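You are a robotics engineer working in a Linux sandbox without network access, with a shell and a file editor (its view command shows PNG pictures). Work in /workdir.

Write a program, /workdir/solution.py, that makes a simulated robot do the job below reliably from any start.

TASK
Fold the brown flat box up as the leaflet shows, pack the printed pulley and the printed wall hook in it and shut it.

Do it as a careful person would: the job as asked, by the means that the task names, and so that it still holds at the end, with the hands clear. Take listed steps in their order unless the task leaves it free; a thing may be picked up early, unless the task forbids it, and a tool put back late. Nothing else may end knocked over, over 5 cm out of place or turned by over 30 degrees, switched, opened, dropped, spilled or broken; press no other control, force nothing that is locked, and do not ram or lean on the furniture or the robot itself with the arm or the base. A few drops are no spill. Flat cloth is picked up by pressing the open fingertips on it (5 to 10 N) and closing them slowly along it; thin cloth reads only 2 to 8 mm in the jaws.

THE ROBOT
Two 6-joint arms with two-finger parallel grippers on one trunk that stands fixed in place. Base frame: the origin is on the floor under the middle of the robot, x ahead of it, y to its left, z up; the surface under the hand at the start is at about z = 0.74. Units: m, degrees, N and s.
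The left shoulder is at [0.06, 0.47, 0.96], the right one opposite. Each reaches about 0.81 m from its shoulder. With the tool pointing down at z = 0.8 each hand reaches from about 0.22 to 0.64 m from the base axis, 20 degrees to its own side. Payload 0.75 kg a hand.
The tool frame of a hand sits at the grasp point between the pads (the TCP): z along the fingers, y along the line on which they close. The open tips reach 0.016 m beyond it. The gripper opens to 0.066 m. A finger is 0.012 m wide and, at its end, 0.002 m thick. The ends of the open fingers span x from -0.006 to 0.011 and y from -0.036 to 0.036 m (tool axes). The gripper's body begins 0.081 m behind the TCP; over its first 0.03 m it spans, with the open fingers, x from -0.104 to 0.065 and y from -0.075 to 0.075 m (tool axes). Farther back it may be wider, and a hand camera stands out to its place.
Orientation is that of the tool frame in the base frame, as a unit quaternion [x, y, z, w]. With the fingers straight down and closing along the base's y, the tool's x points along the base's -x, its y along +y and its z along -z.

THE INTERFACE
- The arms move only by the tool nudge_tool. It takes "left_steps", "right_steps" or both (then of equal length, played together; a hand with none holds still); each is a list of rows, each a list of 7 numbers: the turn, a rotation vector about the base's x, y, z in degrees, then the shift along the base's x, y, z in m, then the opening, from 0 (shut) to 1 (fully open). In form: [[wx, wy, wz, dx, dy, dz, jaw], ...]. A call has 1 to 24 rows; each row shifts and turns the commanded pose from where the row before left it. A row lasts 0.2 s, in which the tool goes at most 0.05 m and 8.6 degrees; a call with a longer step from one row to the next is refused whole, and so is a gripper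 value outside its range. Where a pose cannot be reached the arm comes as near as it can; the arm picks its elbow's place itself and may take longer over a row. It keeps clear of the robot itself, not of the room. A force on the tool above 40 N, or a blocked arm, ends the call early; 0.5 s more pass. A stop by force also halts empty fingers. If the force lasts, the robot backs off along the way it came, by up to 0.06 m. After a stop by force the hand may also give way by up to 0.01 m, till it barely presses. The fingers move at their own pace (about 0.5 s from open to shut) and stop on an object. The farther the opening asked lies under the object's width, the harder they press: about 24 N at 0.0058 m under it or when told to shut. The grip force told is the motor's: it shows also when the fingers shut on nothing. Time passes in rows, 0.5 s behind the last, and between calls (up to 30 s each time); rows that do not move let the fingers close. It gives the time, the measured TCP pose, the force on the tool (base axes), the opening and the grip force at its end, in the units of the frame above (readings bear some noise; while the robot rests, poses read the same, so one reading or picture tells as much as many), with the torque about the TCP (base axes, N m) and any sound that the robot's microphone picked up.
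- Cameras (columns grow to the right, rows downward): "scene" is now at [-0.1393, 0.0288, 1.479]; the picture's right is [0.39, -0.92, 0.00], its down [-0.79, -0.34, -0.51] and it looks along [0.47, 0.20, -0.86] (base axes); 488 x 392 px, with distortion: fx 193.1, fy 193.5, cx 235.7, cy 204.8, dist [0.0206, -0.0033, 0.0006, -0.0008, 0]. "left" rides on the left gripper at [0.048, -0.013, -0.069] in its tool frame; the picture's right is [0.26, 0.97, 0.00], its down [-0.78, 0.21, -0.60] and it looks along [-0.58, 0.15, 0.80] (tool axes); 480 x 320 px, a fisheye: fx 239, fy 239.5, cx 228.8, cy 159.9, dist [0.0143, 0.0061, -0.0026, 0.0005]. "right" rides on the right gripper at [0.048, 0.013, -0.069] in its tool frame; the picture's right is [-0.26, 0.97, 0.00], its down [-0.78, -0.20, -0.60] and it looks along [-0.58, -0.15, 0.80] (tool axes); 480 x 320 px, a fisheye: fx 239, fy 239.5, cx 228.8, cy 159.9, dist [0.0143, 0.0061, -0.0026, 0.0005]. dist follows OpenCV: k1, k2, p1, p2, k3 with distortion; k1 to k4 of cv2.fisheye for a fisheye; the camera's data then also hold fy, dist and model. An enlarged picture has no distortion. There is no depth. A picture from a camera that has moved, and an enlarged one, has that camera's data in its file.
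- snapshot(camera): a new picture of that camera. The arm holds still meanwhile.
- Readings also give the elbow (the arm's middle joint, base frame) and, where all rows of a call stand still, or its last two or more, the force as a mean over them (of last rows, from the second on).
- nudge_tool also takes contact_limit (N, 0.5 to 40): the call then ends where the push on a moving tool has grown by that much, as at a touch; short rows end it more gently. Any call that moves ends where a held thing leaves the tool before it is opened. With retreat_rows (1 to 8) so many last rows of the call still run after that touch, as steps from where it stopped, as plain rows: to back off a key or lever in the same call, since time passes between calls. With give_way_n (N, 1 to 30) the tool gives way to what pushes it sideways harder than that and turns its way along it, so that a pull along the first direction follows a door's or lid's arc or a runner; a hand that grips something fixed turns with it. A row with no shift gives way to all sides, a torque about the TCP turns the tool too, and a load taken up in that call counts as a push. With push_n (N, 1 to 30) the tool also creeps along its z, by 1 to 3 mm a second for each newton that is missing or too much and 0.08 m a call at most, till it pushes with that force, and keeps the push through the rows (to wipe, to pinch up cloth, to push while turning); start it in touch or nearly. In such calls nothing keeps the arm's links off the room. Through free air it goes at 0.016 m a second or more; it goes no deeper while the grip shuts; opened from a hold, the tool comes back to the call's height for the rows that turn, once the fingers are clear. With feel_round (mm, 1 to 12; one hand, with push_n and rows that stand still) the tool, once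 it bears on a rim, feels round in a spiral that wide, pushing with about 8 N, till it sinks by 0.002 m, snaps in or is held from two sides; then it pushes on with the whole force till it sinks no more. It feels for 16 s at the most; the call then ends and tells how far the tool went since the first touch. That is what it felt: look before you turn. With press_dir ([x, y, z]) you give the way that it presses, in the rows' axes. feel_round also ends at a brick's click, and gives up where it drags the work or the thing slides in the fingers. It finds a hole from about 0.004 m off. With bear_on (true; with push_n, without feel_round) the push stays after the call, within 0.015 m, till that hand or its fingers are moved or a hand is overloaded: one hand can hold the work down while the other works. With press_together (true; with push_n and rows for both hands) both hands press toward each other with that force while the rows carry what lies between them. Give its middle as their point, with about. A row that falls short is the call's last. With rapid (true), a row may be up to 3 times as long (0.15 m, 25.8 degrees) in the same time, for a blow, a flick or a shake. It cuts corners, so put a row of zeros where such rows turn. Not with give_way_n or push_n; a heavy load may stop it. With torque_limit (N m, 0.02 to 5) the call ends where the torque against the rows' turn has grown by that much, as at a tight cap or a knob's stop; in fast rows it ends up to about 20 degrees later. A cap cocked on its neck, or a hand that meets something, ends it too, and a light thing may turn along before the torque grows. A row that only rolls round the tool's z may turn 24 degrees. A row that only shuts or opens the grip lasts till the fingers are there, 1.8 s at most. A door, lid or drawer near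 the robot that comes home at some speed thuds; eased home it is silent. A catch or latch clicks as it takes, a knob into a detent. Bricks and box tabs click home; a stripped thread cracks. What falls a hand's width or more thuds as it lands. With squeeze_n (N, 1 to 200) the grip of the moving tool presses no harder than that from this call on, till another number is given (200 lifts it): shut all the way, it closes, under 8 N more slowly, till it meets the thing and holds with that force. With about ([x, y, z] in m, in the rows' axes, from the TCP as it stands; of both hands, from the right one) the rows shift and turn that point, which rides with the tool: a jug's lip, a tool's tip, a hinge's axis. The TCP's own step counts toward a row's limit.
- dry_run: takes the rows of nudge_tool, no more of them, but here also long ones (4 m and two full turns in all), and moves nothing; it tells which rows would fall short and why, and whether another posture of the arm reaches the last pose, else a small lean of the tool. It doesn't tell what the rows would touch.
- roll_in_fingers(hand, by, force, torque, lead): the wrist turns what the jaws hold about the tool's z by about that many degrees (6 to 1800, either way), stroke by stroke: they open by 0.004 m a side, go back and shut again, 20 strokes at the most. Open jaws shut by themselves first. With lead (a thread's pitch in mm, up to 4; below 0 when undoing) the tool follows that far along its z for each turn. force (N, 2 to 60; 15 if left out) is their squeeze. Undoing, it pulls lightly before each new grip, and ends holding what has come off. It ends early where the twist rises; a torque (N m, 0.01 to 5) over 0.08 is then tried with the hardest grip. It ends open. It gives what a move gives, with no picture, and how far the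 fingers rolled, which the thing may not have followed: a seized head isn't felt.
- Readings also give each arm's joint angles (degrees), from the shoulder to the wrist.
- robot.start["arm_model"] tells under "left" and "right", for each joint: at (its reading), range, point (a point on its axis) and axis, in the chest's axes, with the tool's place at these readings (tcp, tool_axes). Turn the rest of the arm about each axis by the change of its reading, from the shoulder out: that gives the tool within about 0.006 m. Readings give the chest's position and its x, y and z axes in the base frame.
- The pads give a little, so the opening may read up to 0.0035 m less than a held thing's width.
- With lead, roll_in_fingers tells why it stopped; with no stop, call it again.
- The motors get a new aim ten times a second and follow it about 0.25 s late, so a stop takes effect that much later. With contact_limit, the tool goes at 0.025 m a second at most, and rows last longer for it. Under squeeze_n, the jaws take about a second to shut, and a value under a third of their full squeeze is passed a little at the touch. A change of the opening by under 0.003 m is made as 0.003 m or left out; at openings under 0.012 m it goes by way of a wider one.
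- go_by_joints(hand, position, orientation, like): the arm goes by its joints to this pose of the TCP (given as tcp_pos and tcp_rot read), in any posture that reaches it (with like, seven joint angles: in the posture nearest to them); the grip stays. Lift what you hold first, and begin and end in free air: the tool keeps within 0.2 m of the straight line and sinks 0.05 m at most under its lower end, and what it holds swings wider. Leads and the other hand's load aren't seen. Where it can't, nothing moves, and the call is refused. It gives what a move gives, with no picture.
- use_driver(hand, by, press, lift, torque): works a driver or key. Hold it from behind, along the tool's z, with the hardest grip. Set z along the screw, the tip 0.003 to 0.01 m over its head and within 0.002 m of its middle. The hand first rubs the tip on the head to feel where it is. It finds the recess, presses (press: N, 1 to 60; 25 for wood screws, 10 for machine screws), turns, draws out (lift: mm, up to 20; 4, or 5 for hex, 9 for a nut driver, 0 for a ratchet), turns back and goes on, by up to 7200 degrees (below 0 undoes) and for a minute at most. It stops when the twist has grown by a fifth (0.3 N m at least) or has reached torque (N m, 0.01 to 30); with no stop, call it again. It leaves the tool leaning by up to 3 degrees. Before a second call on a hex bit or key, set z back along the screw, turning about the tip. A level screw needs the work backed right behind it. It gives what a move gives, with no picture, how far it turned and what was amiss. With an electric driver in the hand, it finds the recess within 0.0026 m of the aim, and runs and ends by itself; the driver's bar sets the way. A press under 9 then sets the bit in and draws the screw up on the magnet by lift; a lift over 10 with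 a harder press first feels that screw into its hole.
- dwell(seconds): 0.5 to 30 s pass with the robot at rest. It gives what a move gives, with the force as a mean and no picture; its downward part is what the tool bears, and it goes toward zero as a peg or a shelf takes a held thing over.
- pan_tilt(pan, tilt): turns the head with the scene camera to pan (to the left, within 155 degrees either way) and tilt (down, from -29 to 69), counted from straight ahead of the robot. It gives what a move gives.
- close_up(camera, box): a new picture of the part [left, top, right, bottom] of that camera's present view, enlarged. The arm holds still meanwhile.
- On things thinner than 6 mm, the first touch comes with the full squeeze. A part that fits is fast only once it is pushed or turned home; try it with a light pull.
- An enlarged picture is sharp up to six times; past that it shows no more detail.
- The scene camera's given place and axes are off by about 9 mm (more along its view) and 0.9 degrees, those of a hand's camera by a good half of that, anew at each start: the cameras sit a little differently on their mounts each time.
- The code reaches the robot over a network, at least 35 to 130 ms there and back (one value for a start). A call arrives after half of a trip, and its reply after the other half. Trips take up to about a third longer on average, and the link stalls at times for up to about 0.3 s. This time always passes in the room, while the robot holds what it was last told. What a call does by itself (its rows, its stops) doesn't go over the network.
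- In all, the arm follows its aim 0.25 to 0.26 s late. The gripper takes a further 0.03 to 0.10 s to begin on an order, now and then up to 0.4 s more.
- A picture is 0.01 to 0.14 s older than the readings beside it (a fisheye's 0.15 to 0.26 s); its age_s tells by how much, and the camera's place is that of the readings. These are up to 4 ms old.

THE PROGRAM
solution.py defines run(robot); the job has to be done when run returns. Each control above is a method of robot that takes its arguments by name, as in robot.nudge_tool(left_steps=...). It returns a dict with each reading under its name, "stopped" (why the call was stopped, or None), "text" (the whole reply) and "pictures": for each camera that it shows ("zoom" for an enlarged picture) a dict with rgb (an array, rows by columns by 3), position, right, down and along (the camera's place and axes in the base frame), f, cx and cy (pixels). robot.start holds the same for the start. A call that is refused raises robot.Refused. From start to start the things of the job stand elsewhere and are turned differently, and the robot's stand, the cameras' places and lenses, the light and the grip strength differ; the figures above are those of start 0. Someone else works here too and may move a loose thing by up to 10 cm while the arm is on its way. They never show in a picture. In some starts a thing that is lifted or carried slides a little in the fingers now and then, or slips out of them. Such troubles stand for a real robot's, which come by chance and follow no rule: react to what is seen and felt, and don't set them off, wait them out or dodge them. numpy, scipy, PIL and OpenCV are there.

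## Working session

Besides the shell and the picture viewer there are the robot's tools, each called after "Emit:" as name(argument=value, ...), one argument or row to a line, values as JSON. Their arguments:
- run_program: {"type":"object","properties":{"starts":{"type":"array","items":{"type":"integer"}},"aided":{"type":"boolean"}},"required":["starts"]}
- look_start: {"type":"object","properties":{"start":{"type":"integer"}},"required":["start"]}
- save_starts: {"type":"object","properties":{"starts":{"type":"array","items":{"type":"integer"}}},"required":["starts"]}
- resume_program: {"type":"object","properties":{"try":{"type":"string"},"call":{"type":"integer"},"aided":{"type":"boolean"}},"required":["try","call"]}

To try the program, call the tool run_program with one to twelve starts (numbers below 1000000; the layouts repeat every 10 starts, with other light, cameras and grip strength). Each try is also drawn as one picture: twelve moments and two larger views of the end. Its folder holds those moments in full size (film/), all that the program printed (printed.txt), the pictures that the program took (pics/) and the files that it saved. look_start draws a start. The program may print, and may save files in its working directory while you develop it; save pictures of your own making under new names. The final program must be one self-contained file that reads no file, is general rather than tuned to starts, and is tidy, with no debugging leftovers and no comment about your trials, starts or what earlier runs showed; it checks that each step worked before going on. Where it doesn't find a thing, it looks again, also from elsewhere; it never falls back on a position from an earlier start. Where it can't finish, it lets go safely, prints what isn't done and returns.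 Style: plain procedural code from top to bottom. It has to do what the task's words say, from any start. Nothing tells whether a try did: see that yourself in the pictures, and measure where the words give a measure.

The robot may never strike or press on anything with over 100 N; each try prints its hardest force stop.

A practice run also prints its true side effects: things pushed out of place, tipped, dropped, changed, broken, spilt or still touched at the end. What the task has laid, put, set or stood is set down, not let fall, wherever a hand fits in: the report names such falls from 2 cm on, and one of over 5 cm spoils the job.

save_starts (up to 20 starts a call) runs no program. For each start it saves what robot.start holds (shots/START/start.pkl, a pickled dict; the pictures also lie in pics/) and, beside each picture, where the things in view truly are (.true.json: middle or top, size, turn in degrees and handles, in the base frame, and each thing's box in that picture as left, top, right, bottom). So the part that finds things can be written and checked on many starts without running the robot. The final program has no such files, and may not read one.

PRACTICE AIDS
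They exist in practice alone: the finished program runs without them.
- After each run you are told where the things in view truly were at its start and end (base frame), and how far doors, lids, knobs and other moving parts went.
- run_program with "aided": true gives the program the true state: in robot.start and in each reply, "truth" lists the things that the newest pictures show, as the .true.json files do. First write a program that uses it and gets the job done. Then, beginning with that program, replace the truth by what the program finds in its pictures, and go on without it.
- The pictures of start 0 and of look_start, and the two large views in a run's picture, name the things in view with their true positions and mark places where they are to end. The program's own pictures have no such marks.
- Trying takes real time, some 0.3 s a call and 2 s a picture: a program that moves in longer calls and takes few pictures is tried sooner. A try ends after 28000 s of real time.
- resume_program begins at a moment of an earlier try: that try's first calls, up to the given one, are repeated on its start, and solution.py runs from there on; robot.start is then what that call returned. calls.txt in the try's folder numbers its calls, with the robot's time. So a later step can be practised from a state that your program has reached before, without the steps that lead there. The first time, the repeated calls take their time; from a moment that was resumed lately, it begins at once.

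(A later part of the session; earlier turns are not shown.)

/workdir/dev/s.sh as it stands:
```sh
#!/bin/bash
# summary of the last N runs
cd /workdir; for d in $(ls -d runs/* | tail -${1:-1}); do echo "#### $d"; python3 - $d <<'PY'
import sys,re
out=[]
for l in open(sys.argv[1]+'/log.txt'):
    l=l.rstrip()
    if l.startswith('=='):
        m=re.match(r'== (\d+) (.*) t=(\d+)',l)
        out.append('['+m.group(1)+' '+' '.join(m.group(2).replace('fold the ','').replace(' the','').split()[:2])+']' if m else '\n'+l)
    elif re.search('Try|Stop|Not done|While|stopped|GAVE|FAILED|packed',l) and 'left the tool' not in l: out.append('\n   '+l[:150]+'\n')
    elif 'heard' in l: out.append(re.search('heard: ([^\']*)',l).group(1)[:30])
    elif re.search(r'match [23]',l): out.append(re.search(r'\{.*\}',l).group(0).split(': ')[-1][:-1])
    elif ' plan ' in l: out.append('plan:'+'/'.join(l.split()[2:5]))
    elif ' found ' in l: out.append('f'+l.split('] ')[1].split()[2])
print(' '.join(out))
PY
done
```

Emit:
run_program(
  starts=[0,1,3,4,5,6,7,9],
  aided=true,
)

```text
start 0: the program ran to its end; ended at 1114 s after 588 calls; force stops 1, the hardest at 42 N; side effects: none; picture: runs/088_start0/film.png
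truly, at the start (base frame, m): brown flat box middle [0.435, 0.032, 0.741], turned 151.0 degrees; printed pulley middle [0.636, 0.155, 0.749], turned 121.0 degrees; brown flat box inside top [0.434, 0.03, 0.743], turned 151.0 degrees; printed wall hook middle [0.626, -0.047, 0.749], turned -62.0 degrees; planet gear middle [0.385, 0.695, 0.752], turned 101.0 degrees; planet gear middle [0.41, 0.772, 0.752], turned 112.0 degrees; brown flat box lid middle [0.339, -0.139, 0.741], turned to -0.0 degrees (shut 90.0, open 0.0); brown flat box back wall middle [0.386, -0.056, 0.741], turned to -0.0 degrees (shut 90.0, open 0.0); brown flat box right lid wing middle [0.254, -0.095, 0.741], turned to 0.0 degrees (shut 90.0, open 0.0); brown flat box left lid wing middle [0.42, -0.189, 0.741], turned to 0.0 degrees (shut 90.0, open 0.0); brown flat box lid flap middle [0.294, -0.218, 0.741], turned to 0.0 degrees (shut 90.0, open 0.0); brown flat box right back ear middle [0.294, -0.004, 0.741], turned to 0.0 degrees (shut 90.0, open 0.0); brown flat box left back ear middle [0.478, -0.107, 0.741], turned to 0.0 degrees (shut 90.0, open 0.0); sun gear middle [0.385, 0.535, 0.769], turned -83.0 degrees; brown flat box right side middle [0.343, 0.084, 0.741], turned to -0.0 degrees (shut 90.0, open 0.0); brown flat box left side middle [0.527, -0.02, 0.741], turned to -0.0 degrees (shut 90.0, open 0.0)
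truly, at the end (base frame, m): brown flat box middle [0.413, 0.065, 0.741], turned -176.0 degrees; brown flat box wall top middle [0.408, 0.138, 0.789], turned to 91.3 degrees (shut 90.0, open 0.0); brown flat box front wall middle [0.408, 0.142, 0.766], turned to 89.4 degrees (shut 90.0, open 0.0); brown flat box inner wall middle [0.408, 0.135, 0.766], turned to 89.0 degrees (shut 90.0, open 0.0); brown flat box lid flap middle [0.409, 0.13, 0.766], turned to 84.4 degrees (shut 90.0, open 0.0); brown flat box lid middle [0.414, 0.058, 0.788], turned to 94.0 degrees (shut 90.0, open 0.0); brown flat box right lid wing middle [0.337, 0.055, 0.769], turned to 89.5 degrees (shut 90.0, open 0.0); brown flat box right side middle [0.332, 0.059, 0.766], turned to 89.5 degrees (shut 90.0, open 0.0); folded teal t-shirt middle [0.392, -0.515, 0.771], turned -89.0 degrees; brown flat box left side middle [0.495, 0.071, 0.766], turned to 89.5 degrees (shut 90.0, open 0.0); pin cap middle [0.375, 0.345, 0.746], turned 90.0 degrees; folded teal t-shirt middle [0.395, -0.511, 0.75], turned -91.0 degrees; gear crank middle [0.445, 0.372, 0.754], turned -90.0 degrees; brown flat box back wall middle [0.419, -0.013, 0.766], turned to 87.5 degrees (shut 90.0, open 0.0); pin cap middle [0.375, 0.4, 0.746], turned 90.0 degrees; three-armed bridge middle [0.588, 0.365, 0.746], turned -90.0 degrees
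truly, parts that move: brown flat box lid turns from 90 (shut) to 0 (open) degrees: -0 at the start, -11.6 to 94 on the way, 94 at the end; brown flat box back wall turns from 90 (shut) to 0 (open) degrees: -0 at the start, -1.2 to 90.6 on the way, 87.5 at the end; brown flat box right lid wing turns from 90 (shut) to 0 (open) degrees: 0 at the start, 0 to 155.5 on the way, 89.5 at the end; brown flat box left lid wing turns from 90 (shut) to 0 (open) degrees: 0 at the start, 0 to 157.5 on the way, 93 at the end; brown flat box lid flap turns from 90 (shut) to 0 (open) degrees: 0 at the start, -27.6 to 99.3 on the way, 84.4 at the end; brown flat box right back ear turns from 90 (shut) to 0 (open) degrees: 0 at the start, -1.5 to 147.8 on the way, 89.4 at the end; brown flat box left back ear turns from 90 (shut) to 0 (open) degrees: 0 at the start, -0.9 to 148.3 on the way, 89.4 at the end; brown flat box right side turns from 90 (shut) to 0 (open) degrees: -0 at the start, -0 to 134.7 on the way, 89.5 at the end

start 1: the program ran to its end; ended at 786 s after 444 calls; force stops 0; side effects: none; picture: runs/088_start1/film.png
truly, at the start (base frame, m): brown flat box middle [0.481, 0.074, 0.741], turned 165.0 degrees; printed pulley middle [0.655, 0.1, 0.749], turned 90.0 degrees; brown flat box inside top [0.481, 0.073, 0.743], turned 165.0 degrees; printed wall hook middle [0.61, -0.205, 0.749], turned -101.0 degrees; planet gear middle [0.385, 0.695, 0.752], turned 101.0 degrees; planet gear middle [0.41, 0.772, 0.752], turned 112.0 degrees; brown flat box right lid wing middle [0.336, -0.092, 0.741], turned to 0.0 degrees (shut 90.0, open 0.0); brown flat box lid middle [0.429, -0.115, 0.741], turned to 0.0 degrees (shut 90.0, open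 0.0); brown flat box right back ear middle [0.353, 0.006, 0.741], turned to 0.0 degrees (shut 90.0, open 0.0); sun gear middle [0.385, 0.535, 0.769], turned -83.0 degrees; brown flat box lid flap middle [0.405, -0.203, 0.741], turned to 0.0 degrees (shut 90.0, open 0.0); brown flat box back wall middle [0.454, -0.023, 0.741], turned to -0.0 degrees (shut 90.0, open 0.0); ring gear middle [0.56, 0.715, 0.748], turned -90.0 degrees; brown flat box left lid wing middle [0.52, -0.143, 0.741], turned to 0.0 degrees (shut 90.0, open 0.0); brown flat box right side middle [0.379, 0.102, 0.741], turned to -0.0 degrees (shut 90.0, open 0.0); brown flat box left back ear middle [0.556, -0.05, 0.741], turned to 0.0 degrees (shut 90.0, open 0.0)
truly, at the end (base frame, m): brown flat box middle [0.413, 0.087, 0.741], turned -179.0 degrees; printed pulley middle [0.655, 0.1, 0.749], turned 90.0 degrees; brown flat box inside top [0.413, 0.085, 0.743], turned -179.0 degrees; printed wall hook middle [0.61, -0.205, 0.749], turned -101.0 degrees; brown flat box inner wall middle [0.412, 0.169, 0.793], turned to 73.6 degrees (shut 90.0, open 0.0); brown flat box wall top middle [0.412, 0.192, 0.784], turned to 37.7 degrees (shut 90.0, open 0.0); brown flat box right front ear middle [0.357, 0.163, 0.769], turned to 82.4 degrees (shut 90.0, open 0.0); brown flat box front wall middle [0.412, 0.178, 0.761], turned to 54.1 degrees (shut 90.0, open 0.0); brown flat box left front ear middle [0.468, 0.165, 0.769], turned to 82.4 degrees (shut 90.0, open 0.0); brown flat box right side middle [0.329, 0.086, 0.765], turned to 82.9 degrees (shut 90.0, open 0.0); brown flat box left side middle [0.498, 0.088, 0.765], turned to 82.9 degrees (shut 90.0, open 0.0); folded teal t-shirt middle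 [0.392, -0.515, 0.771], turned -89.0 degrees; brown flat box lid flap middle [0.418, -0.2, 0.742], turned to 0.5 degrees (shut 90.0, open 0.0); brown flat box right back ear middle [0.357, 0.01, 0.769], turned to 84.3 degrees (shut 90.0, open 0.0); pin cap middle [0.375, 0.345, 0.746], turned 90.0 degrees; folded teal t-shirt middle [0.395, -0.51, 0.75], turned -91.0 degrees
truly, parts that move: brown flat box right lid wing turns from 90 (shut) to 0 (open) degrees: 0 at the start, 0 to 0.6 on the way, 0.4 at the end; brown flat box lid turns from 90 (shut) to 0 (open) degrees: 0 at the start, -1 to 0.6 on the way, -0 at the end; brown flat box right back ear turns from 90 (shut) to 0 (open) degrees: 0 at the start, -2.6 to 147.6 on the way, 84.3 at the end; brown flat box lid flap turns from 90 (shut) to 0 (open) degrees: 0 at the start, 0 to 0.5 on the way, 0.5 at the end; brown flat box back wall turns from 90 (shut) to 0 (open) degrees: -0 at the start, -1.9 to 0.4 on the way, 0 at the end; brown flat box left lid wing turns from 90 (shut) to 0 (open) degrees: 0 at the start, 0 to 0.3 on the way, 0.3 at the end; brown flat box right side turns from 90 (shut) to 0 (open) degrees: -0 at the start, -0 to 135.7 on the way, 82.9 at the end; brown flat box left back ear turns from 90 (shut) to 0 (open) degrees: 0 at the start, -0.7 to 148.4 on the way, 87.5 at the end

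start 3: the program ran to its end; ended at 706 s after 418 calls; force stops 0; side effects: none; picture: runs/088_start3/film.png
truly, at the start (base frame, m): brown flat box middle [0.462, -0.088, 0.741], turned 173.0 degrees; printed pulley middle [0.556, 0.155, 0.749], turned 78.0 degrees; brown flat box inside top [0.462, -0.089, 0.743], turned 173.0 degrees; printed wall hook middle [0.621, -0.204, 0.749], turned -94.0 degrees; brown flat box lid middle [0.437, -0.282, 0.741], turned to 0.0 degrees (shut 90.0, open 0.0); brown flat box right lid wing middle [0.342, -0.273, 0.741], turned to 0.0 degrees (shut 90.0, open 0.0); brown flat box right front ear middle [0.37, 0.027, 0.741], turned to -0.0 degrees (shut 90.0, open 0.0); brown flat box back wall middle [0.449, -0.188, 0.741], turned to -0.0 degrees (shut 90.0, open 0.0); brown flat box lid flap middle [0.426, -0.373, 0.741], turned to 0.0 degrees (shut 90.0, open 0.0); brown flat box right back ear middle [0.345, -0.174, 0.741], turned to 0.0 degrees (shut 90.0, open 0.0); brown flat box left lid wing middle [0.532, -0.297, 0.741], turned to 0.0 degrees (shut 90.0, open 0.0); brown flat box inner wall middle [0.482, 0.066, 0.741], turned to 0.0 degrees (shut 90.0, open 0.0); brown flat box wall top middle [0.478, 0.039, 0.741], turned to 0.0 degrees (shut 90.0, open 0.0); brown flat box left back ear middle [0.554, -0.2, 0.741], turned to 0.0 degrees (shut 90.0, open 0.0); brown flat box front wall middle [0.475, 0.012, 0.741], turned to -0.0 degrees (shut 90.0, open 0.0); brown flat box right side middle [0.357, -0.074, 0.741], turned to -0.0 degrees (shut 90.0, open 0.0)
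truly, at the end (base frame, m): brown flat box middle [0.424, 0.061, 0.742], turned -180.0 degrees; printed pulley middle [0.556, 0.155, 0.749], turned 78.0 degrees; brown flat box inside top [0.424, 0.059, 0.743], turned -180.0 degrees; printed wall hook middle [0.621, -0.204, 0.749], turned -94.0 degrees; brown flat box inner wall middle [0.423, 0.174, 0.809], turned to 9.8 degrees (shut 90.0, open 0.0); brown flat box wall top middle [0.423, 0.168, 0.783], turned to 13.6 degrees (shut 90.0, open 0.0); brown flat box right front ear middle [0.364, 0.14, 0.771], turned to 77.9 degrees (shut 90.0, open 0.0); brown flat box front wall middle [0.423, 0.152, 0.761], turned to 53.3 degrees (shut 90.0, open 0.0); brown flat box left front ear middle [0.485, 0.142, 0.773], turned to 75.2 degrees (shut 90.0, open 0.0); brown flat box right side middle [0.337, 0.061, 0.765], turned to 76.7 degrees (shut 90.0, open 0.0); brown flat box lid flap middle [0.424, -0.226, 0.742], turned to 0.3 degrees (shut 90.0, open 0.0); pin cap middle [0.375, 0.345, 0.746], turned 90.0 degrees; folded teal t-shirt middle [0.392, -0.515, 0.771], turned -89.0 degrees; folded teal t-shirt middle [0.395, -0.511, 0.75], turned -91.0 degrees; brown flat box left side middle [0.513, 0.061, 0.765], turned to 72.3 degrees (shut 90.0, open 0.0); gear crank middle [0.445, 0.372, 0.754], turned -90.0 degrees
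truly, parts that move: brown flat box lid turns from 90 (shut) to 0 (open) degrees: 0 at the start, -0.4 to 0.3 on the way, 0 at the end; brown flat box right lid wing turns from 90 (shut) to 0 (open) degrees: 0 at the start, 0 to 0.4 on the way, 0.4 at the end; brown flat box right front ear turns from 90 (shut) to 0 (open) degrees: -0 at the start, -3.9 to 125.2 on the way, 77.9 at the end; brown flat box back wall turns from 90 (shut) to 0 (open) degrees: -0 at the start, -0.1 to 1.2 on the way, -0 at the end; brown flat box lid flap turns from 90 (shut) to 0 (open) degrees: 0 at the start, 0 to 0.3 on the way, 0.3 at the end; brown flat box right back ear turns from 90 (shut) to 0 (open) degrees: 0 at the start, -3.9 to 140.9 on the way, 82.9 at the end; brown flat box left lid wing turns from 90 (shut) to 0 (open) degrees: 0 at the start, 0 to 0.4 on the way, 0.4 at the end; brown flat box inner wall turns from 90 (shut) to 0 (open) degrees: 0 at the start, 0 to 28.8 on the way, 9.8 at the end

start 4: the program ran to its end; ended at 732 s after 431 calls; force stops 0; side effects: none; picture: runs/088_start4/film.png
truly, at the start (base frame, m): brown flat box middle [0.482, 0.033, 0.741], turned 169.0 degrees; printed pulley middle [0.671, 0.122, 0.749], turned 100.0 degrees; brown flat box inside top [0.482, 0.031, 0.743], turned 169.0 degrees; printed wall hook middle [0.617, -0.157, 0.749], turned -114.0 degrees; brown flat box right lid wing middle [0.351, -0.145, 0.741], turned to 0.0 degrees (shut 90.0, open 0.0); planet gear middle [0.385, 0.695, 0.752], turned 101.0 degrees; brown flat box right back ear middle [0.359, -0.046, 0.741], turned to 0.0 degrees (shut 90.0, open 0.0); planet gear middle [0.41, 0.772, 0.752], turned 112.0 degrees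; brown flat box lid middle [0.445, -0.16, 0.741], turned to 0.0 degrees (shut 90.0, open 0.0); brown flat box back wall middle [0.463, -0.066, 0.741], turned to -0.0 degrees (shut 90.0, open 0.0); brown flat box lid flap middle [0.428, -0.249, 0.741], turned to 0.0 degrees (shut 90.0, open 0.0); sun gear middle [0.385, 0.535, 0.769], turned -83.0 degrees; brown flat box right side middle [0.378, 0.053, 0.741], turned to -0.0 degrees (shut 90.0, open 0.0); brown flat box left lid wing middle [0.538, -0.181, 0.741], turned to 0.0 degrees (shut 90.0, open 0.0); ring gear middle [0.56, 0.715, 0.748], turned -90.0 degrees; brown flat box left back ear middle [0.567, -0.085, 0.741], turned to 0.0 degrees (shut 90.0, open 0.0)
truly, at the end (base frame, m): brown flat box middle [0.427, 0.059, 0.742], turned -179.0 degrees; printed pulley middle [0.671, 0.122, 0.749], turned 100.0 degrees; brown flat box inside top [0.427, 0.058, 0.743], turned -179.0 degrees; printed wall hook middle [0.617, -0.157, 0.749], turned -114.0 degrees; brown flat box inner wall middle [0.425, 0.172, 0.81], turned to 11.4 degrees (shut 90.0, open 0.0); brown flat box wall top middle [0.425, 0.166, 0.783], turned to 13.6 degrees (shut 90.0, open 0.0); brown flat box right front ear middle [0.366, 0.138, 0.772], turned to 77.6 degrees (shut 90.0, open 0.0); brown flat box front wall middle [0.425, 0.15, 0.761], turned to 53.3 degrees (shut 90.0, open 0.0); brown flat box left front ear middle [0.485, 0.14, 0.772], turned to 77.3 degrees (shut 90.0, open 0.0); brown flat box right side middle [0.34, 0.058, 0.765], turned to 76.3 degrees (shut 90.0, open 0.0); brown flat box lid flap middle [0.433, -0.228, 0.742], turned to 0.3 degrees (shut 90.0, open 0.0); pin cap middle [0.375, 0.345, 0.746], turned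 90.0 degrees; folded teal t-shirt middle [0.392, -0.515, 0.771], turned -89.0 degrees; folded teal t-shirt middle [0.395, -0.511, 0.75], turned -91.0 degrees; brown flat box left side middle [0.515, 0.061, 0.765], turned to 75.9 degrees (shut 90.0, open 0.0); gear crank middle [0.445, 0.372, 0.754], turned -90.0 degrees
truly, parts that move: brown flat box right lid wing turns from 90 (shut) to 0 (open) degrees: 0 at the start, 0 to 0.6 on the way, 0.5 at the end; brown flat box right back ear turns from 90 (shut) to 0 (open) degrees: 0 at the start, -2.5 to 142.4 on the way, 83.9 at the end; brown flat box lid turns from 90 (shut) to 0 (open) degrees: 0 at the start, -0.2 to 0.3 on the way, 0 at the end; brown flat box back wall turns from 90 (shut) to 0 (open) degrees: -0 at the start, -0.1 to 0.9 on the way, -0 at the end; brown flat box lid flap turns from 90 (shut) to 0 (open) degrees: 0 at the start, 0 to 0.3 on the way, 0.3 at the end; brown flat box right side turns from 90 (shut) to 0 (open) degrees: -0 at the start, -0 to 135.7 on the way, 76.3 at the end; brown flat box left lid wing turns from 90 (shut) to 0 (open) degrees: 0 at the start, 0 to 0.3 on the way, 0.3 at the end; brown flat box left back ear turns from 90 (shut) to 0 (open) degrees: 0 at the start, -1.9 to 147.8 on the way, 87.2 at the end

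start 5: the program ran to its end; ended at 688 s after 406 calls; force stops 0; side effects: none; picture: runs/088_start5/film.png
truly, at the start (base frame, m): brown flat box middle [0.454, -0.07, 0.741], turned 161.0 degrees; printed pulley middle [0.663, 0.123, 0.749], turned 110.0 degrees; brown flat box inside top [0.453, -0.071, 0.743], turned 161.0 degrees; printed wall hook middle [0.657, -0.12, 0.749], turned -115.0 degrees; planet gear middle [0.41, 0.772, 0.752], turned 112.0 degrees; planet gear middle [0.385, 0.695, 0.752], turned 101.0 degrees; ring gear middle [0.56, 0.715, 0.748], turned -90.0 degrees; sun gear middle [0.385, 0.535, 0.769], turned -83.0 degrees; gear set base middle [0.535, 0.54, 0.763], turned -90.0 degrees; pin cap middle [0.375, 0.455, 0.746], turned 90.0 degrees; folded teal t-shirt middle [0.392, -0.515, 0.771], turned -89.0 degrees; folded teal t-shirt middle [0.395, -0.511, 0.75], turned -91.0 degrees; pin cap middle [0.375, 0.4, 0.746], turned 90.0 degrees; gear crank middle [0.445, 0.372, 0.754], turned -90.0 degrees
truly, at the end (base frame, m): brown flat box middle [0.427, 0.056, 0.741], turned -179.0 degrees; printed pulley middle [0.663, 0.123, 0.749], turned 110.0 degrees; brown flat box inside top [0.427, 0.054, 0.743], turned -179.0 degrees; printed wall hook middle [0.657, -0.12, 0.749], turned -115.0 degrees; brown flat box inner wall middle [0.425, 0.17, 0.809], turned to 11.6 degrees (shut 90.0, open 0.0); brown flat box wall top middle [0.425, 0.163, 0.783], turned to 11.2 degrees (shut 90.0, open 0.0); brown flat box right front ear middle [0.366, 0.134, 0.772], turned to 77.6 degrees (shut 90.0, open 0.0); brown flat box front wall middle [0.425, 0.147, 0.761], turned to 53.2 degrees (shut 90.0,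 open 0.0); brown flat box left front ear middle [0.485, 0.136, 0.772], turned to 77.1 degrees (shut 90.0, open 0.0); brown flat box right side middle [0.34, 0.054, 0.765], turned to 76.4 degrees (shut 90.0, open 0.0); brown flat box lid flap middle [0.431, -0.231, 0.742], turned to 0.3 degrees (shut 90.0, open 0.0); pin cap middle [0.375, 0.345, 0.746], turned 90.0 degrees; folded teal t-shirt middle [0.392, -0.515, 0.771], turned -89.0 degrees; folded teal t-shirt middle [0.395, -0.511, 0.75], turned -91.0 degrees; brown flat box left side middle [0.514, 0.057, 0.765], turned to 75.7 degrees (shut 90.0, open 0.0); gear crank middle [0.445, 0.372, 0.754], turned -90.0 degrees
truly, parts that move: brown flat box lid flap turns from 90 (shut) to 0 (open) degrees: 0 at the start, 0 to 0.3 on the way, 0.3 at the end; brown flat box left lid wing turns from 90 (shut) to 0 (open) degrees: 0 at the start, 0 to 0.3 on the way, 0.3 at the end; brown flat box lid turns from 90 (shut) to 0 (open) degrees: 0 at the start, -0.3 to 0.2 on the way, -0 at the end; brown flat box right lid wing turns from 90 (shut) to 0 (open) degrees: 0 at the start, 0 to 0.7 on the way, 0.6 at the end; brown flat box right front ear turns from 90 (shut) to 0 (open) degrees: -0 at the start, -2 to 121.9 on the way, 77.6 at the end; brown flat box right side turns from 90 (shut) to 0 (open) degrees: 0 at the start, 0 to 135.3 on the way, 76.4 at the end; brown flat box wall top turns from 90 (shut) to 0 (open) degrees: -0 at the start, -0.6 to 38.2 on the way, 11.2 at the end; brown flat box inner wall turns from 90 (shut) to 0 (open) degrees: 0 at the start, 0 to 31.3 on the way, 11.6 at the end

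start 6: the program ran to its end; ended at 533 s after 310 calls; force stops 0; side effects: none; picture: runs/088_start6/film.png
truly, at the start (base frame, m): brown flat box middle [0.434, 0.014, 0.741], turned 170.0 degrees; printed pulley middle [0.653, 0.134, 0.749], turned 99.0 degrees; brown flat box inside top [0.434, 0.012, 0.743], turned 170.0 degrees; printed wall hook middle [0.566, -0.216, 0.749], turned -100.0 degrees; brown flat box lid middle [0.4, -0.18, 0.741], turned to 0.0 degrees (shut 90.0, open 0.0); brown flat box lid flap middle [0.384, -0.269, 0.741], turned to 0.0 degrees (shut 90.0, open 0.0); brown flat box right lid wing middle [0.306, -0.166, 0.741], turned to 0.0 degrees (shut 90.0, open 0.0); planet gear middle [0.385, 0.695, 0.752], turned 101.0 degrees; brown flat box left lid wing middle [0.494, -0.199, 0.741], turned to 0.0 degrees (shut 90.0, open 0.0); brown flat box back wall middle [0.417, -0.086, 0.741], turned to -0.0 degrees (shut 90.0, open 0.0); planet gear middle [0.41, 0.772, 0.752], turned 112.0 degrees; brown flat box right back ear middle [0.313, -0.067, 0.741], turned to 0.0 degrees (shut 90.0, open 0.0); brown flat box left back ear middle [0.521, -0.103, 0.741], turned to 0.0 degrees (shut 90.0, open 0.0); sun gear middle [0.385, 0.535, 0.769], turned -83.0 degrees; brown flat box right side middle [0.33, 0.032, 0.741], turned to -0.0 degrees (shut 90.0, open 0.0); ring gear middle [0.56, 0.715, 0.748], turned -90.0 degrees
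truly, at the end (base frame, m): brown flat box middle [0.426, 0.086, 0.742], turned -180.0 degrees; printed pulley middle [0.653, 0.134, 0.749], turned 99.0 degrees; brown flat box inside top [0.426, 0.084, 0.743], turned -180.0 degrees; printed wall hook middle [0.567, -0.217, 0.749], turned -101.0 degrees; brown flat box inner wall middle [0.425, 0.204, 0.805], turned to 12.1 degrees (shut 90.0, open 0.0); brown flat box wall top middle [0.425, 0.198, 0.779], turned to 20.3 degrees (shut 90.0, open 0.0); brown flat box right front ear middle [0.366, 0.167, 0.771], turned to 74.1 degrees (shut 90.0, open 0.0); brown flat box front wall middle [0.425, 0.179, 0.759], turned to 45.1 degrees (shut 90.0, open 0.0); brown flat box left front ear middle [0.485, 0.166, 0.772], turned to 76.0 degrees (shut 90.0, open 0.0); brown flat box right side middle [0.339, 0.085, 0.765], turned to 76.5 degrees (shut 90.0, open 0.0); folded teal t-shirt middle [0.392, -0.515, 0.771], turned -89.0 degrees; pin cap middle [0.375, 0.345, 0.746], turned 90.0 degrees; brown flat box lid flap middle [0.427, -0.202, 0.742], turned to 0.3 degrees (shut 90.0, open 0.0); brown flat box left side middle [0.513, 0.086, 0.765], turned to 76.4 degrees (shut 90.0, open 0.0); folded teal t-shirt middle [0.395, -0.511, 0.75], turned -91.0 degrees; brown flat box right back ear middle [0.365, 0.01, 0.771], turned to 86.3 degrees (shut 90.0, open 0.0)
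truly, parts that move: brown flat box lid turns from 90 (shut) to 0 (open) degrees: 0 at the start, -0.4 to 0.1 on the way, 0 at the end; brown flat box lid flap turns from 90 (shut) to 0 (open) degrees: 0 at the start, 0 to 0.3 on the way, 0.3 at the end; brown flat box right lid wing turns from 90 (shut) to 0 (open) degrees: 0 at the start, 0 to 0.5 on the way, 0.5 at the end; brown flat box left lid wing turns from 90 (shut) to 0 (open) degrees: 0 at the start, 0 to 0.3 on the way, 0.3 at the end; brown flat box back wall turns from 90 (shut) to 0 (open) degrees: -0 at the start, -0.1 to 0.4 on the way, -0 at the end; brown flat box right back ear turns from 90 (shut) to 0 (open) degrees: 0 at the start, -3.1 to 146.4 on the way, 86.3 at the end; brown flat box left back ear turns from 90 (shut) to 0 (open) degrees: 0 at the start, -1.8 to 147.8 on the way, 86.8 at the end; brown flat box right side turns from 90 (shut) to 0 (open) degrees: -0 at the start, -0 to 136 on the way, 76.5 at the end

start 7: the program ran to its end; ended at 513 s after 303 calls; force stops 0; side effects: none; picture: runs/088_start7/film.png
truly, at the start (base frame, m): brown flat box middle [0.483, 0.05, 0.742], turned 164.0 degrees; printed pulley middle [0.656, 0.1, 0.749], turned 90.0 degrees; brown flat box inside top [0.483, 0.048, 0.743], turned 164.0 degrees; printed wall hook middle [0.639, -0.081, 0.749], turned -109.0 degrees; brown flat box lid middle [0.429, -0.139, 0.741], turned to 0.0 degrees (shut 90.0, open 0.0); brown flat box lid flap middle [0.404, -0.226, 0.741], turned to 0.0 degrees (shut 90.0, open 0.0); brown flat box right lid wing middle [0.337, -0.115, 0.741], turned to 0.0 degrees (shut 90.0, open 0.0); brown flat box left lid wing middle [0.52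, -0.168, 0.741], turned to 0.0 degrees (shut 90.0, open 0.0); brown flat box back wall middle [0.456, -0.047, 0.741], turned to -0.0 degrees (shut 90.0, open 0.0); brown flat box right back ear middle [0.354, -0.017, 0.742], turned to 0.0 degrees (shut 90.0, open 0.0); brown flat box right side middle [0.382, 0.079, 0.742], turned to 0.0 degrees (shut 90.0, open 0.0); brown flat box right front ear middle [0.41, 0.178, 0.741], turned to 0.0 degrees (shut 90.0, open 0.0); brown flat box left back ear middle [0.557, -0.075, 0.742], turned to 0.0 degrees (shut 90.0, open 0.0); brown flat box front wall middle [0.511, 0.147, 0.741], turned to 0.0 degrees (shut 90.0, open 0.0); brown flat box wall top middle [0.519, 0.173, 0.741], turned to 0.0 degrees (shut 90.0, open 0.0); pin cap middle [0.375, 0.345, 0.746], turned 90.0 degrees
truly, at the end (base frame, m): brown flat box middle [0.422, 0.089, 0.742], turned -180.0 degrees; printed pulley middle [0.657, 0.099, 0.749], turned 90.0 degrees; brown flat box inside top [0.422, 0.087, 0.743], turned -180.0 degrees; printed wall hook middle [0.639, -0.081, 0.749], turned -109.0 degrees; brown flat box inner wall middle [0.421, 0.208, 0.804], turned to 16.9 degrees (shut 90.0, open 0.0); brown flat box wall top middle [0.421, 0.201, 0.778], turned to 17.1 degrees (shut 90.0, open 0.0); brown flat box right front ear middle [0.361, 0.17, 0.772], turned to 73.2 degrees (shut 90.0, open 0.0); brown flat box front wall middle [0.421, 0.183, 0.758], turned to 44.0 degrees (shut 90.0, open 0.0); brown flat box left front ear middle [0.481, 0.169, 0.772], turned to 75.6 degrees (shut 90.0, open 0.0); brown flat box right side middle [0.334, 0.088, 0.765], turned to 76.1 degrees (shut 90.0, open 0.0); folded teal t-shirt middle [0.392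, -0.515, 0.771], turned -89.0 degrees; brown flat box left side middle [0.509, 0.089, 0.765], turned to 76.2 degrees (shut 90.0, open 0.0); pin cap middle [0.375, 0.345, 0.746], turned 90.0 degrees; brown flat box lid flap middle [0.423, -0.199, 0.742], turned to 0.3 degrees (shut 90.0, open 0.0); brown flat box right back ear middle [0.361, 0.014, 0.771], turned to 86.5 degrees (shut 90.0, open 0.0); folded teal t-shirt middle [0.395, -0.511, 0.75], turned -91.0 degrees
truly, parts that move: brown flat box lid turns from 90 (shut) to 0 (open) degrees: 0 at the start, -0.2 to 0.1 on the way, 0 at the end; brown flat box lid flap turns from 90 (shut) to 0 (open) degrees: 0 at the start, 0 to 0.4 on the way, 0.3 at the end; brown flat box right lid wing turns from 90 (shut) to 0 (open) degrees: 0 at the start, 0 to 0.6 on the way, 0.5 at the end; brown flat box left lid wing turns from 90 (shut) to 0 (open) degrees: 0 at the start, 0 to 0.3 on the way, 0.2 at the end; brown flat box back wall turns from 90 (shut) to 0 (open) degrees: -0 at the start, -0.1 to 0.3 on the way, -0 at the end; brown flat box right back ear turns from 90 (shut) to 0 (open) degrees: 0 at the start, -1.1 to 146.3 on the way, 86.5 at the end; brown flat box right side turns from 90 (shut) to 0 (open) degrees: 0 at the start, 0 to 133.9 on the way, 76.1 at the end; brown flat box right front ear turns from 90 (shut) to 0 (open) degrees: 0 at the start, -4.6 to 124.6 on the way, 73.2 at the end

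start 9: the program ran to its end; ended at 1170 s after 603 calls; force stops 1, the hardest at 40 N; side effects: none; picture: runs/088_start9/film.png
truly, at the start (base frame, m): brown flat box middle [0.421, -0.054, 0.741], turned -165.0 degrees; printed pulley middle [0.597, 0.15, 0.749], turned 81.0 degrees; brown flat box inside top [0.422, -0.055, 0.743], turned -165.0 degrees; printed wall hook middle [0.649, -0.184, 0.749], turned -116.0 degrees; brown flat box inner wall middle [0.382, 0.096, 0.741], turned to 0.0 degrees (shut 90.0, open 0.0); brown flat box wall top middle [0.389, 0.07, 0.741], turned to -0.0 degrees (shut 90.0, open 0.0); brown flat box front wall middle [0.396, 0.044, 0.741], turned to -0.0 degrees (shut 90.0, open 0.0); brown flat box right front ear middle [0.293, 0.019, 0.741], turned to -0.0 degrees (shut 90.0, open 0.0); brown flat box left front ear middle [0.498, 0.072, 0.741], turned to -0.0 degrees (shut 90.0, open 0.0); brown flat box right side middle [0.319, -0.08, 0.741], turned to -0.0 degrees (shut 90.0, open 0.0); folded teal t-shirt middle [0.392, -0.515, 0.771], turned -89.0 degrees; brown flat box left side middle [0.524, -0.027, 0.741], turned to -0.0 degrees (shut 90.0, open 0.0); pin cap middle [0.375, 0.345, 0.746], turned 90.0 degrees; folded teal t-shirt middle [0.395, -0.511, 0.75], turned -91.0 degrees; gear crank middle [0.445, 0.372, 0.754], turned -90.0 degrees; brown flat box back wall middle [0.447, -0.151, 0.741], turned to -0.0 degrees (shut 90.0, open 0.0)
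truly, at the end (base frame, m): brown flat box middle [0.419, 0.061, 0.741], turned -175.0 degrees; brown flat box inside top [0.419, 0.059, 0.743], turned -175.0 degrees; brown flat box wall top middle [0.413, 0.134, 0.79], turned to 89.8 degrees (shut 90.0, open 0.0); brown flat box front wall middle [0.412, 0.138, 0.766], turned to 89.5 degrees (shut 90.0, open 0.0); brown flat box inner wall middle [0.413, 0.131, 0.766], turned to 90.8 degrees (shut 90.0, open 0.0); brown flat box lid flap middle [0.413, 0.127, 0.763], turned to 83.0 degrees (shut 90.0, open 0.0); brown flat box lid middle [0.42, 0.054, 0.786], turned to 95.1 degrees (shut 90.0, open 0.0); brown flat box right lid wing middle [0.344, 0.05, 0.768], turned to 92.9 degrees (shut 90.0, open 0.0); brown flat box right side middle [0.338, 0.054, 0.766], turned to 89.7 degrees (shut 90.0, open 0.0); folded teal t-shirt middle [0.392, -0.515, 0.771], turned -89.0 degrees; pin cap middle [0.375, 0.345, 0.746], turned 90.0 degrees; brown flat box left side middle [0.5, 0.068, 0.766], turned to 89.7 degrees (shut 90.0, open 0.0); folded teal t-shirt middle [0.395, -0.511, 0.75], turned -91.0 degrees; gear crank middle [0.445, 0.372, 0.754], turned -90.0 degrees; pin cap middle [0.375, 0.4, 0.746], turned 90.0 degrees; brown flat box back wall middle [0.426, -0.016, 0.766], turned to 87.5 degrees (shut 90.0, open 0.0)
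truly, parts that move: brown flat box inner wall turns from 90 (shut) to 0 (open) degrees: 0 at the start, 0 to 106.9 on the way, 90.8 at the end; brown flat box wall top turns from 90 (shut) to 0 (open) degrees: -0 at the start, -0.2 to 98.1 on the way, 89.8 at the end; brown flat box front wall turns from 90 (shut) to 0 (open) degrees: -0 at the start, -0.2 to 95.7 on the way, 89.5 at the end; brown flat box right front ear turns from 90 (shut) to 0 (open) degrees: -0 at the start, -3.6 to 125.3 on the way, 89.6 at the end; brown flat box left front ear turns from 90 (shut) to 0 (open) degrees: -0 at the start, -0.7 to 128.6 on the way, 89.6 at the end; brown flat box right side turns from 90 (shut) to 0 (open) degrees: -0 at the start, -0 to 132.8 on the way, 89.7 at the end; brown flat box left side turns from 90 (shut) to 0 (open) degrees: -0 at the start, -0 to 134.5 on the way, 89.7 at the end; brown flat box back wall turns from 90 (shut) to 0 (open) degrees: -0 at the start, -1.9 to 90.6 on the way, 87.5 at the end
```

```bash
cd /workdir; dev/s.sh 8
```

```text
#### runs/088_start0
[40 near side] 105 [96 far side] 83 [163 back ears] [186 front ears] [239 front wall] 54 [270 lock front] click, click 94 
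      ! 307 ['stopped in row 14 (left hand): the force on the tool passed its limit at 42 N (the readings are from after the stop); the commanded pose is
 
   Trying to lock the front wall: a move ended early: stopped in row 14 (left hand): the force on the tool passed its limit at 42 N (the readings are fro
 94 92 [353 back wall] 0 [382 far wing] 94 [405 near wing] 130 [426 flap in] 58 [438 pack pulley] f0.95 plan:left/30/0 f0.96 plan:left/0/0 f0.93 [475 pack wall] f0.89 plan:right/35/0 f0.90 plan:right/30/180 f0.88 plan:right/20/180 f0.89 plan:right/0/180 f0.89 plan:right/0/180 f0.87 [543 shut lid] 94 80 
   The box is folded, packed and shut.
 
== end 588 t=1113 box [-1 36 1] 1/0 sN=90 sF=90 fN=90 fF=90 bN=89 bF=89 F=89 T=91 I=89 B=88 L=94 wN=90 wF=93 P=84
#### runs/088_start1
[40 near side] 141 [111 far side] 83 [178 back ears] [201 front ears] [254 front wall] 54 [285 lock front] 60 
   Trying to lock the front wall: the front stands at only 60 degrees.
 
   Trying to lock the front wall: the inner wall jammed.
 
   Trying to lock the front wall: the inner wall jammed.
 
   Trying to lock the front wall: the inner wall jammed.
 
   Not done: lock the front wall, fold the back wall up, fold the far wing in, fold the near wing in, fold the flap in, pack the pulley, pack the wall ho
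 
== end 444 t=786 box [-8 12 1] 1/0 sN=83 sF=83 fN=82 fF=82 bN=84 bF=88 F=54 T=38 I=74
#### runs/088_start3
[40 near side] 85 [96 far side] 81 [152 back ears] [175 front ears] [213 front wall] 54 [244 lock front] 
   Trying to lock the front wall: the inner wall jammed.
 
   Trying to lock the front wall: the inner wall jammed.
 
   Trying to lock the front wall: the inner wall jammed.
 
   Trying to lock the front wall: the inner wall jammed.
 
   Not done: lock the front wall, fold the back wall up, fold the far wing in, fold the near wing in, fold the flap in, pack the pulley, pack the wall ho
 
== end 418 t=706 box [0 -13 2] -0/0 sN=77 sF=72 fN=78 fF=75 bN=83 bF=88 F=53 T=14 I=10
#### runs/088_start4
[40 near side] 81 [111 far side] 80 [167 back ears] [190 front ears] [228 front wall] 54 [259 lock front] 
   Trying to lock the front wall: the inner wall jammed.
 
   Trying to lock the front wall: the inner wall jammed.
 
   Trying to lock the front wall: the inner wall jammed.
 
   Trying to lock the front wall: the inner wall jammed.
 
   Not done: lock the front wall, fold the back wall up, fold the far wing in, fold the near wing in, fold the flap in, pack the pulley, pack the wall ho
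 
== end 431 t=732 box [5 -16 2] 0/0 sN=76 sF=76 fN=78 fF=77 bN=84 bF=87 F=53 T=14 I=11
#### runs/088_start5
[40 near side] 85 [96 far side] 82 [141 back ears] [164 front ears] [202 front wall] 54 [233 lock front] 
   Trying to lock the front wall: the inner wall jammed.
 
   Trying to lock the front wall: the inner wall jammed.
 
   Trying to lock the front wall: the inner wall jammed.
 
   Trying to lock the front wall: the inner wall jammed.
 
   Not done: lock the front wall, fold the back wall up, fold the far wing in, fold the near wing in, fold the flap in, pack the pulley, pack the wall ho
 
== end 406 t=688 box [4 -18 1] 1/0 sN=76 sF=76 fN=78 fF=77 bN=84 bF=87 F=53 T=11 I=12
#### runs/088_start6
[40 near side] 86 [96 far side] 83 [152 back ears] [175 front ears] [213 front wall] 54 [255 lock front] 
   Trying to lock the front wall: the box has moved.
 
   Trying to lock the front wall: the box has moved.
 
   Trying to lock the front wall: the box has moved.
 
   Trying to lock the front wall: the box has moved.
 
   Not done: lock the front wall, fold the back wall up, fold the far wing in, fold the near wing in, fold the flap in, pack the pulley, pack the wall ho
 
== end 310 t=533 box [4 2 2] -0/0 sN=76 sF=76 fN=74 fF=76 bN=86 bF=87 F=45 T=20 I=12
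#### runs/088_start7
[40 near side] 81 [100 far side] 83 [156 back ears] [179 front ears] [217 front wall] 54 [248 lock front] 
   Trying to lock the front wall: the box has moved.
 
   Trying to lock the front wall: the box has moved.
 
   Trying to lock the front wall: the box has moved.
 
   Trying to lock the front wall: the box has moved.
 
   Not done: lock the front wall, fold the back wall up, fold the far wing in, fold the near wing in, fold the flap in, pack the pulley, pack the wall ho
 
== end 303 t=513 box [-0 2 2] -0/0 sN=76 sF=76 fN=73 fF=76 bN=86 bF=88 F=44 T=17 I=17
#### runs/088_start9
[40 near side] 
      ! 88 ['stopped in row 1 (right hand): the force on the tool passed its limit at 40 N (the readings are from after the stop); the commanded pose is 
 
   Trying to fold the near side up: a move ended early: stopped in row 1 (right hand): the force on the tool passed its limit at 40 N (the readings are f
 85 [123 far side] 81 [190 back ears] [228 front ears] [266 front wall] 54 [312 lock front] click, click 92 92 [357 back wall] 0 [386 far wing] 96 [409 near wing] 132 [431 flap in] 60 [443 pack pulley] f0.94 plan:left/10/0 f0.92 [467 pack wall] f0.92 plan:right/30/0 f0.91 plan:right/10/0 f0.89 [499 shut lid] 92 66 
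   Trying to shut the lid: the flap stands at only 66 degrees.
 
   Trying to shut the lid: the front wall is not between the fingers.
 
   Trying to shut the lid: the front wall is not between the fingers.
 88 80 
   The box is folded, packed and shut.
 
== end 603 t=1168 box [-5 28 1] 1/0 sN=90 sF=90 fN=90 fF=90 bN=89 bF=89 F=90 T=90 I=91 B=88 L=95 wN=93 wF=94 P=83
```

```bash
cd /workdir; sed -n '/== 213/,/Trying/p' runs/088_start3/log.txt | cut -c1-170; echo; sed -n '/== 213/,/Trying/p' runs/088_start6/log.txt | cut -c1-170 | tail -22
```

```text
== 213 fold the front wall up t=387 box [-3 -5 1] -1/0 sN=81 sF=77 fN=74 fF=75 bN=83 bF=88
214   match 1 [5.2 5.8 1.0] {} 0.89
214 located [0.428 0.079 -1.055] None box [-4 -5 1] -1/0 sN=81 sF=77 fN=74 fF=75 bN=83 bF=88 t=387
216   match 1 [6.1 5.3 0.9] {} 0.89
218   match 1 [6.1 6.3 0.5] {} 0.89
219 pry:12 l [0 152 1] e [0 1 -2] F [-6 5 21] g65.7/0 box [-4 -5 1] -1/0
220 pry:13 l [-0 145 16] e [-0 4 0] F [-12 16 26] g54.7/9 box [-4 -2 2] 0/0 T=15 I=21
222 pry:16 l [0 146 51] e [0 -1 -3] F [-1 3 -8] g59.7/0 box [-3 -9 2] -1/0 T=0 I=7
223 rise:2 l [0 146 108] e [0 -1 -2] F [-1 1 -7] g59.7/0 box [-3 -9 2] -1/0
225   match 1 [6.1 5.8 0.5] {} 0.92
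225 located [0.430 0.076 -1.502] None box [-5 -6 2] -0/0 sN=81 sF=77 fN=74 fF=75 bN=83 bF=88 I=7 t=406
227   match 1 [5.7 5.5 0.5] {} 0.92
229   match 1 [5.7 5.5 0.5] {} 0.91
230 hold:4 r [-1 -35 2] e [-1 -1 -1] F [-11 -12 18] g11.8/0 box [-5 -6 1] -0/0
233 curl_front:11 l [1 172 2] e [1 3 -3] F [-11 7 6] g65.9/1 box [-5 -6 1] -0/0
235 curl_front:12 l [1 35 67] e [1 1 2] F [-13 13 11] g65.5/0 box [-5 -6 1] -0/0 sN=75 sF=74 fN=113 fF=114 F=96 T=35 I=29
237 curl_front:15 l [1 132 72] e [1 -3 0] F [12 -8 -6] g65.7/0 box [-5 -6 1] -0/0 fN=77 fF=77 F=54 T=20 I=14
239 rise:2 l [-1 107 109] e [-1 -0 -1] F [-2 0 -8] g65.7/0 box [-4 -5 1] -0/0
240 rise:2 r [-2 -30 105] e [-1 1 -5] F [-2 -2 -7] g11.8/0 box [-4 -5 1] -0/0
244   match 3 [5.7 6.5 0.5] {'front': 54} 0.91
== 244 lock the front wall t=449 box [-4 -5 1] -0/0 sN=75 sF=75 fN=77 fF=77 bN=83 bF=88 F=54 T=20 I=14
245   match 1 [6.2 6.0 0.1] {} 0.91
245 located [0.429 0.076 -1.213] None box [-3 -5 1] -1/0 sN=75 sF=75 fN=77 fF=77 bN=83 bF=88 F=54 T=20 I=14 t=449
247   match 1 [6.1 5.7 0.4] {} 0.93
249   match 1 [6.1 5.7 0.4] {} 0.93
251   match 1 [6.1 5.7 0.4] {} 0.93
253   match 1 [6.1 5.7 0.4] {} 0.92
254 shift_box:8 l [1 42 3] e [1 2 -0] F [-3 5 13] r [-1 -252 3] e [-1 -2 0] F [-5 -5 19] box [-3 -6 1] -1/0 fN=74 fF=75 F=44 T=30 I=21
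255 shift_box:14 l [-11 52 3] e [1 1 -0] F [14 -11 3] r [-3 -242 3] e [2 -4 -0] F [-3 -10 15] box [-10 4 1] 0/0 T=19 I=13
256 shift_box:16 l [0 44 21] e [1 0 -2] F [-2 1 -9] r [2 -252 20] e [1 -1 -3] F [-0 1 -8] box [-1 -5 2] -1/0
257 rise:2 l [5 39 109] e [2 0 -1] F [-1 1 -9] g8.7/0 box [-1 -5 2] -1/0
258 rise:2 r [6 -249 108] e [0 -2 -2] F [-2 -1 -8] g7.4/0 box [-1 -5 2] -1/0
260   match 1 [4.5 7.5 1.0] {} 0.72
260 located [0.422 0.085 -0.056] None box [-3 -5 2] -1/0 sN=75 sF=75 fN=74 fF=75 bN=83 bF=88 F=45 T=19 I=13 t=465
262   match 1 [6.3 7.6 0.5] {} 0.71
264   match 1 [5.3 7.6 0.9] {} 0.69
265 roll_inner_wall:17 r [0 -76 46] e [0 1 -3] F [2 2 12] g64.6/0 box [-3 -5 1] -1/0 sF=77
266 bear_on_back_ears:2 r [0 -73 42] e [0 2 -1] F [-10 -10 18] g55.3/0 box [-3 -5 1] -1/0 sN=82 sF=83 fN=78 fF=80 bN=86 bF=91
269 roll_inner_wall:21 l [0 99 69] e [0 -1 -1] F [-8 6 5] g52.8/0 box [-2 -5 1] -1/0
270 bear_on_back_ears:2 r [0 -72 37] e [0 3 -3] F [-4 -4 14] g43.7/0 box [-2 -5 1] -1/0 sN=89 sF=91 fN=86 fF=87
271 roll_inner_wall:24 l [-3 61 35] e [-3 1 -6] F [-8 7 5] g52.6/0 box [-2 -5 1] -1/0 fN=88 bN=88 bF=93 F=69
272 bear_on_back_ears:2 r [2 -70 46] e [2 5 2] F [8 8 -10] g48.6/0 box [-2 -13 3] 0/1 sN=80 sF=77 fN=82 fF=79 bN=84 bF=88 F=57
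273 roll_inner_wall:30 l [-3 60 26] e [-3 1 -7] F [-12 9 2] g46.5/0 box [-2 -18 1] 0/0 F=55
274 roll_inner_wall:30 l [-2 61 24] e [-2 1 -7] F [-11 11 2] g43.5/0 box [-2 -21 1] 0/0
275 roll_inner_wall:30 l [-3 63 20] e [-3 1 -7] F [-12 12 3] g40.7/0 box [-2 -24 2] 0/0
276 roll_inner_wall:31 l [-2 65 17] e [-2 1 -6] F [-12 12 3] g37.6/0 box [-2 -26 1] 0/0 fF=78 F=53
277 close_inner_wall:2 l [-2 64 3] e [-2 2 -5] F [3 -3 4] g32.1/0 box [-1 -30 2] 0/0 fN=80
278 close_inner_wall:6 l [-1 69 12] e [-1 -5 5] F [11 -13 0] g2.9/21 box [-1 -14 2] 0/0 sN=77 sF=73 fN=88 fF=87 F=83 T=2 I=0
279 close_inner_wall:17 l [-1 77 6] e [-1 -1 -2] F [13 -13 -6] g65.9/0 box [-1 -19 1] 0/0 fN=78 fF=75 F=53 T=16 I=11
280 close_inner_wall:18 l [-1 79 78] e [-1 0 -2] F [-1 1 -8] g65.9/0 box [-1 -19 1] 0/0
Trying to lock the front wall: the inner wall jammed.

246 curl_front:12 l [0 34 67] e [0 -0 2] F [-13 13 9] g66.0/0 box [2 1 1] 1/0 sN=76 sF=76 fN=111 fF=111 F=95 T=38 I=27
248 curl_front:15 l [-2 133 71] e [-2 -1 -1] F [15 -5 -6] g66.0/0 box [2 1 1] 1/0 fN=78 fF=78 F=54 T=21 I=13
250 rise:2 l [-0 107 109] e [-0 -1 -1] F [0 -1 -9] g66.0/0 box [3 2 2] -0/0
251 rise:2 r [-1 -28 105] e [0 -0 -5] F [-1 -2 -8] g12.4/0 box [3 2 2] -0/0
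255   match 3 [-2.7 0.3 0.0] {'front': 54} 0.87
== 255 lock the front wall t=466 box [3 2 2] -0/0 sN=76 sF=76 fN=78 fF=78 bN=86 bF=87 F=53 T=21 I=13
256   match 1 [-0.7 -0.2 -0.2] {} 0.92
256 located [0.432 0.071 -0.563] None box [4 1 2] -0/0 sN=76 sF=76 fN=78 fF=78 bN=86 bF=87 F=53 T=21 I=13 t=466
258   match 1 [-0.7 -0.3 -0.4] {} 0.92
260   match 1 [-0.7 -0.3 -0.4] {} 0.93
262   match 1 [-0.7 -0.3 -0.4] {} 0.93
264   match 1 [-0.7 -0.3 -0.4] {} 0.92
265 shift_box:8 l [-1 41 2] e [-1 1 -1] F [-6 8 12] r [-0 -250 3] e [-0 0 0] F [0 -1 18] box [4 1 1] -0/0 fN=74 F=44 T=30 I=18
266 shift_box:14 l [-16 59 2] e [-1 2 -1] F [11 -12 2] r [-8 -236 3] e [4 -3 0] F [-7 -15 16] box [-6 14 1] 1/0 fF=76 T=20 I=12
267 shift_box:16 l [-5 46 19] e [-2 2 -3] F [6 -6 -8] r [2 -251 20] e [-0 -0 -3] F [-1 -1 -10] box [6 1 2] 0/0
268 rise:2 l [1 41 108] e [1 0 -2] F [-1 -0 -8] g7.1/0 box [6 1 2] 0/0
269 rise:2 r [7 -247 107] e [-0 -1 -3] F [-1 -2 -9] g8.7/0 box [6 1 2] 0/0
271   match 1 [-1.0 0.0 -0.4] {} 0.75
271 located [0.422 0.084 0.144] None box [4 2 2] -0/0 sN=76 sF=76 fN=74 fF=76 bN=86 bF=87 F=45 T=20 I=12 t=483
273   match 1 [-0.9 1.4 -0.3] {} 0.71
275   match 1 [-0.9 6.4 -0.3] {} 0.61
Trying to lock the front wall: the box has moved.
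```

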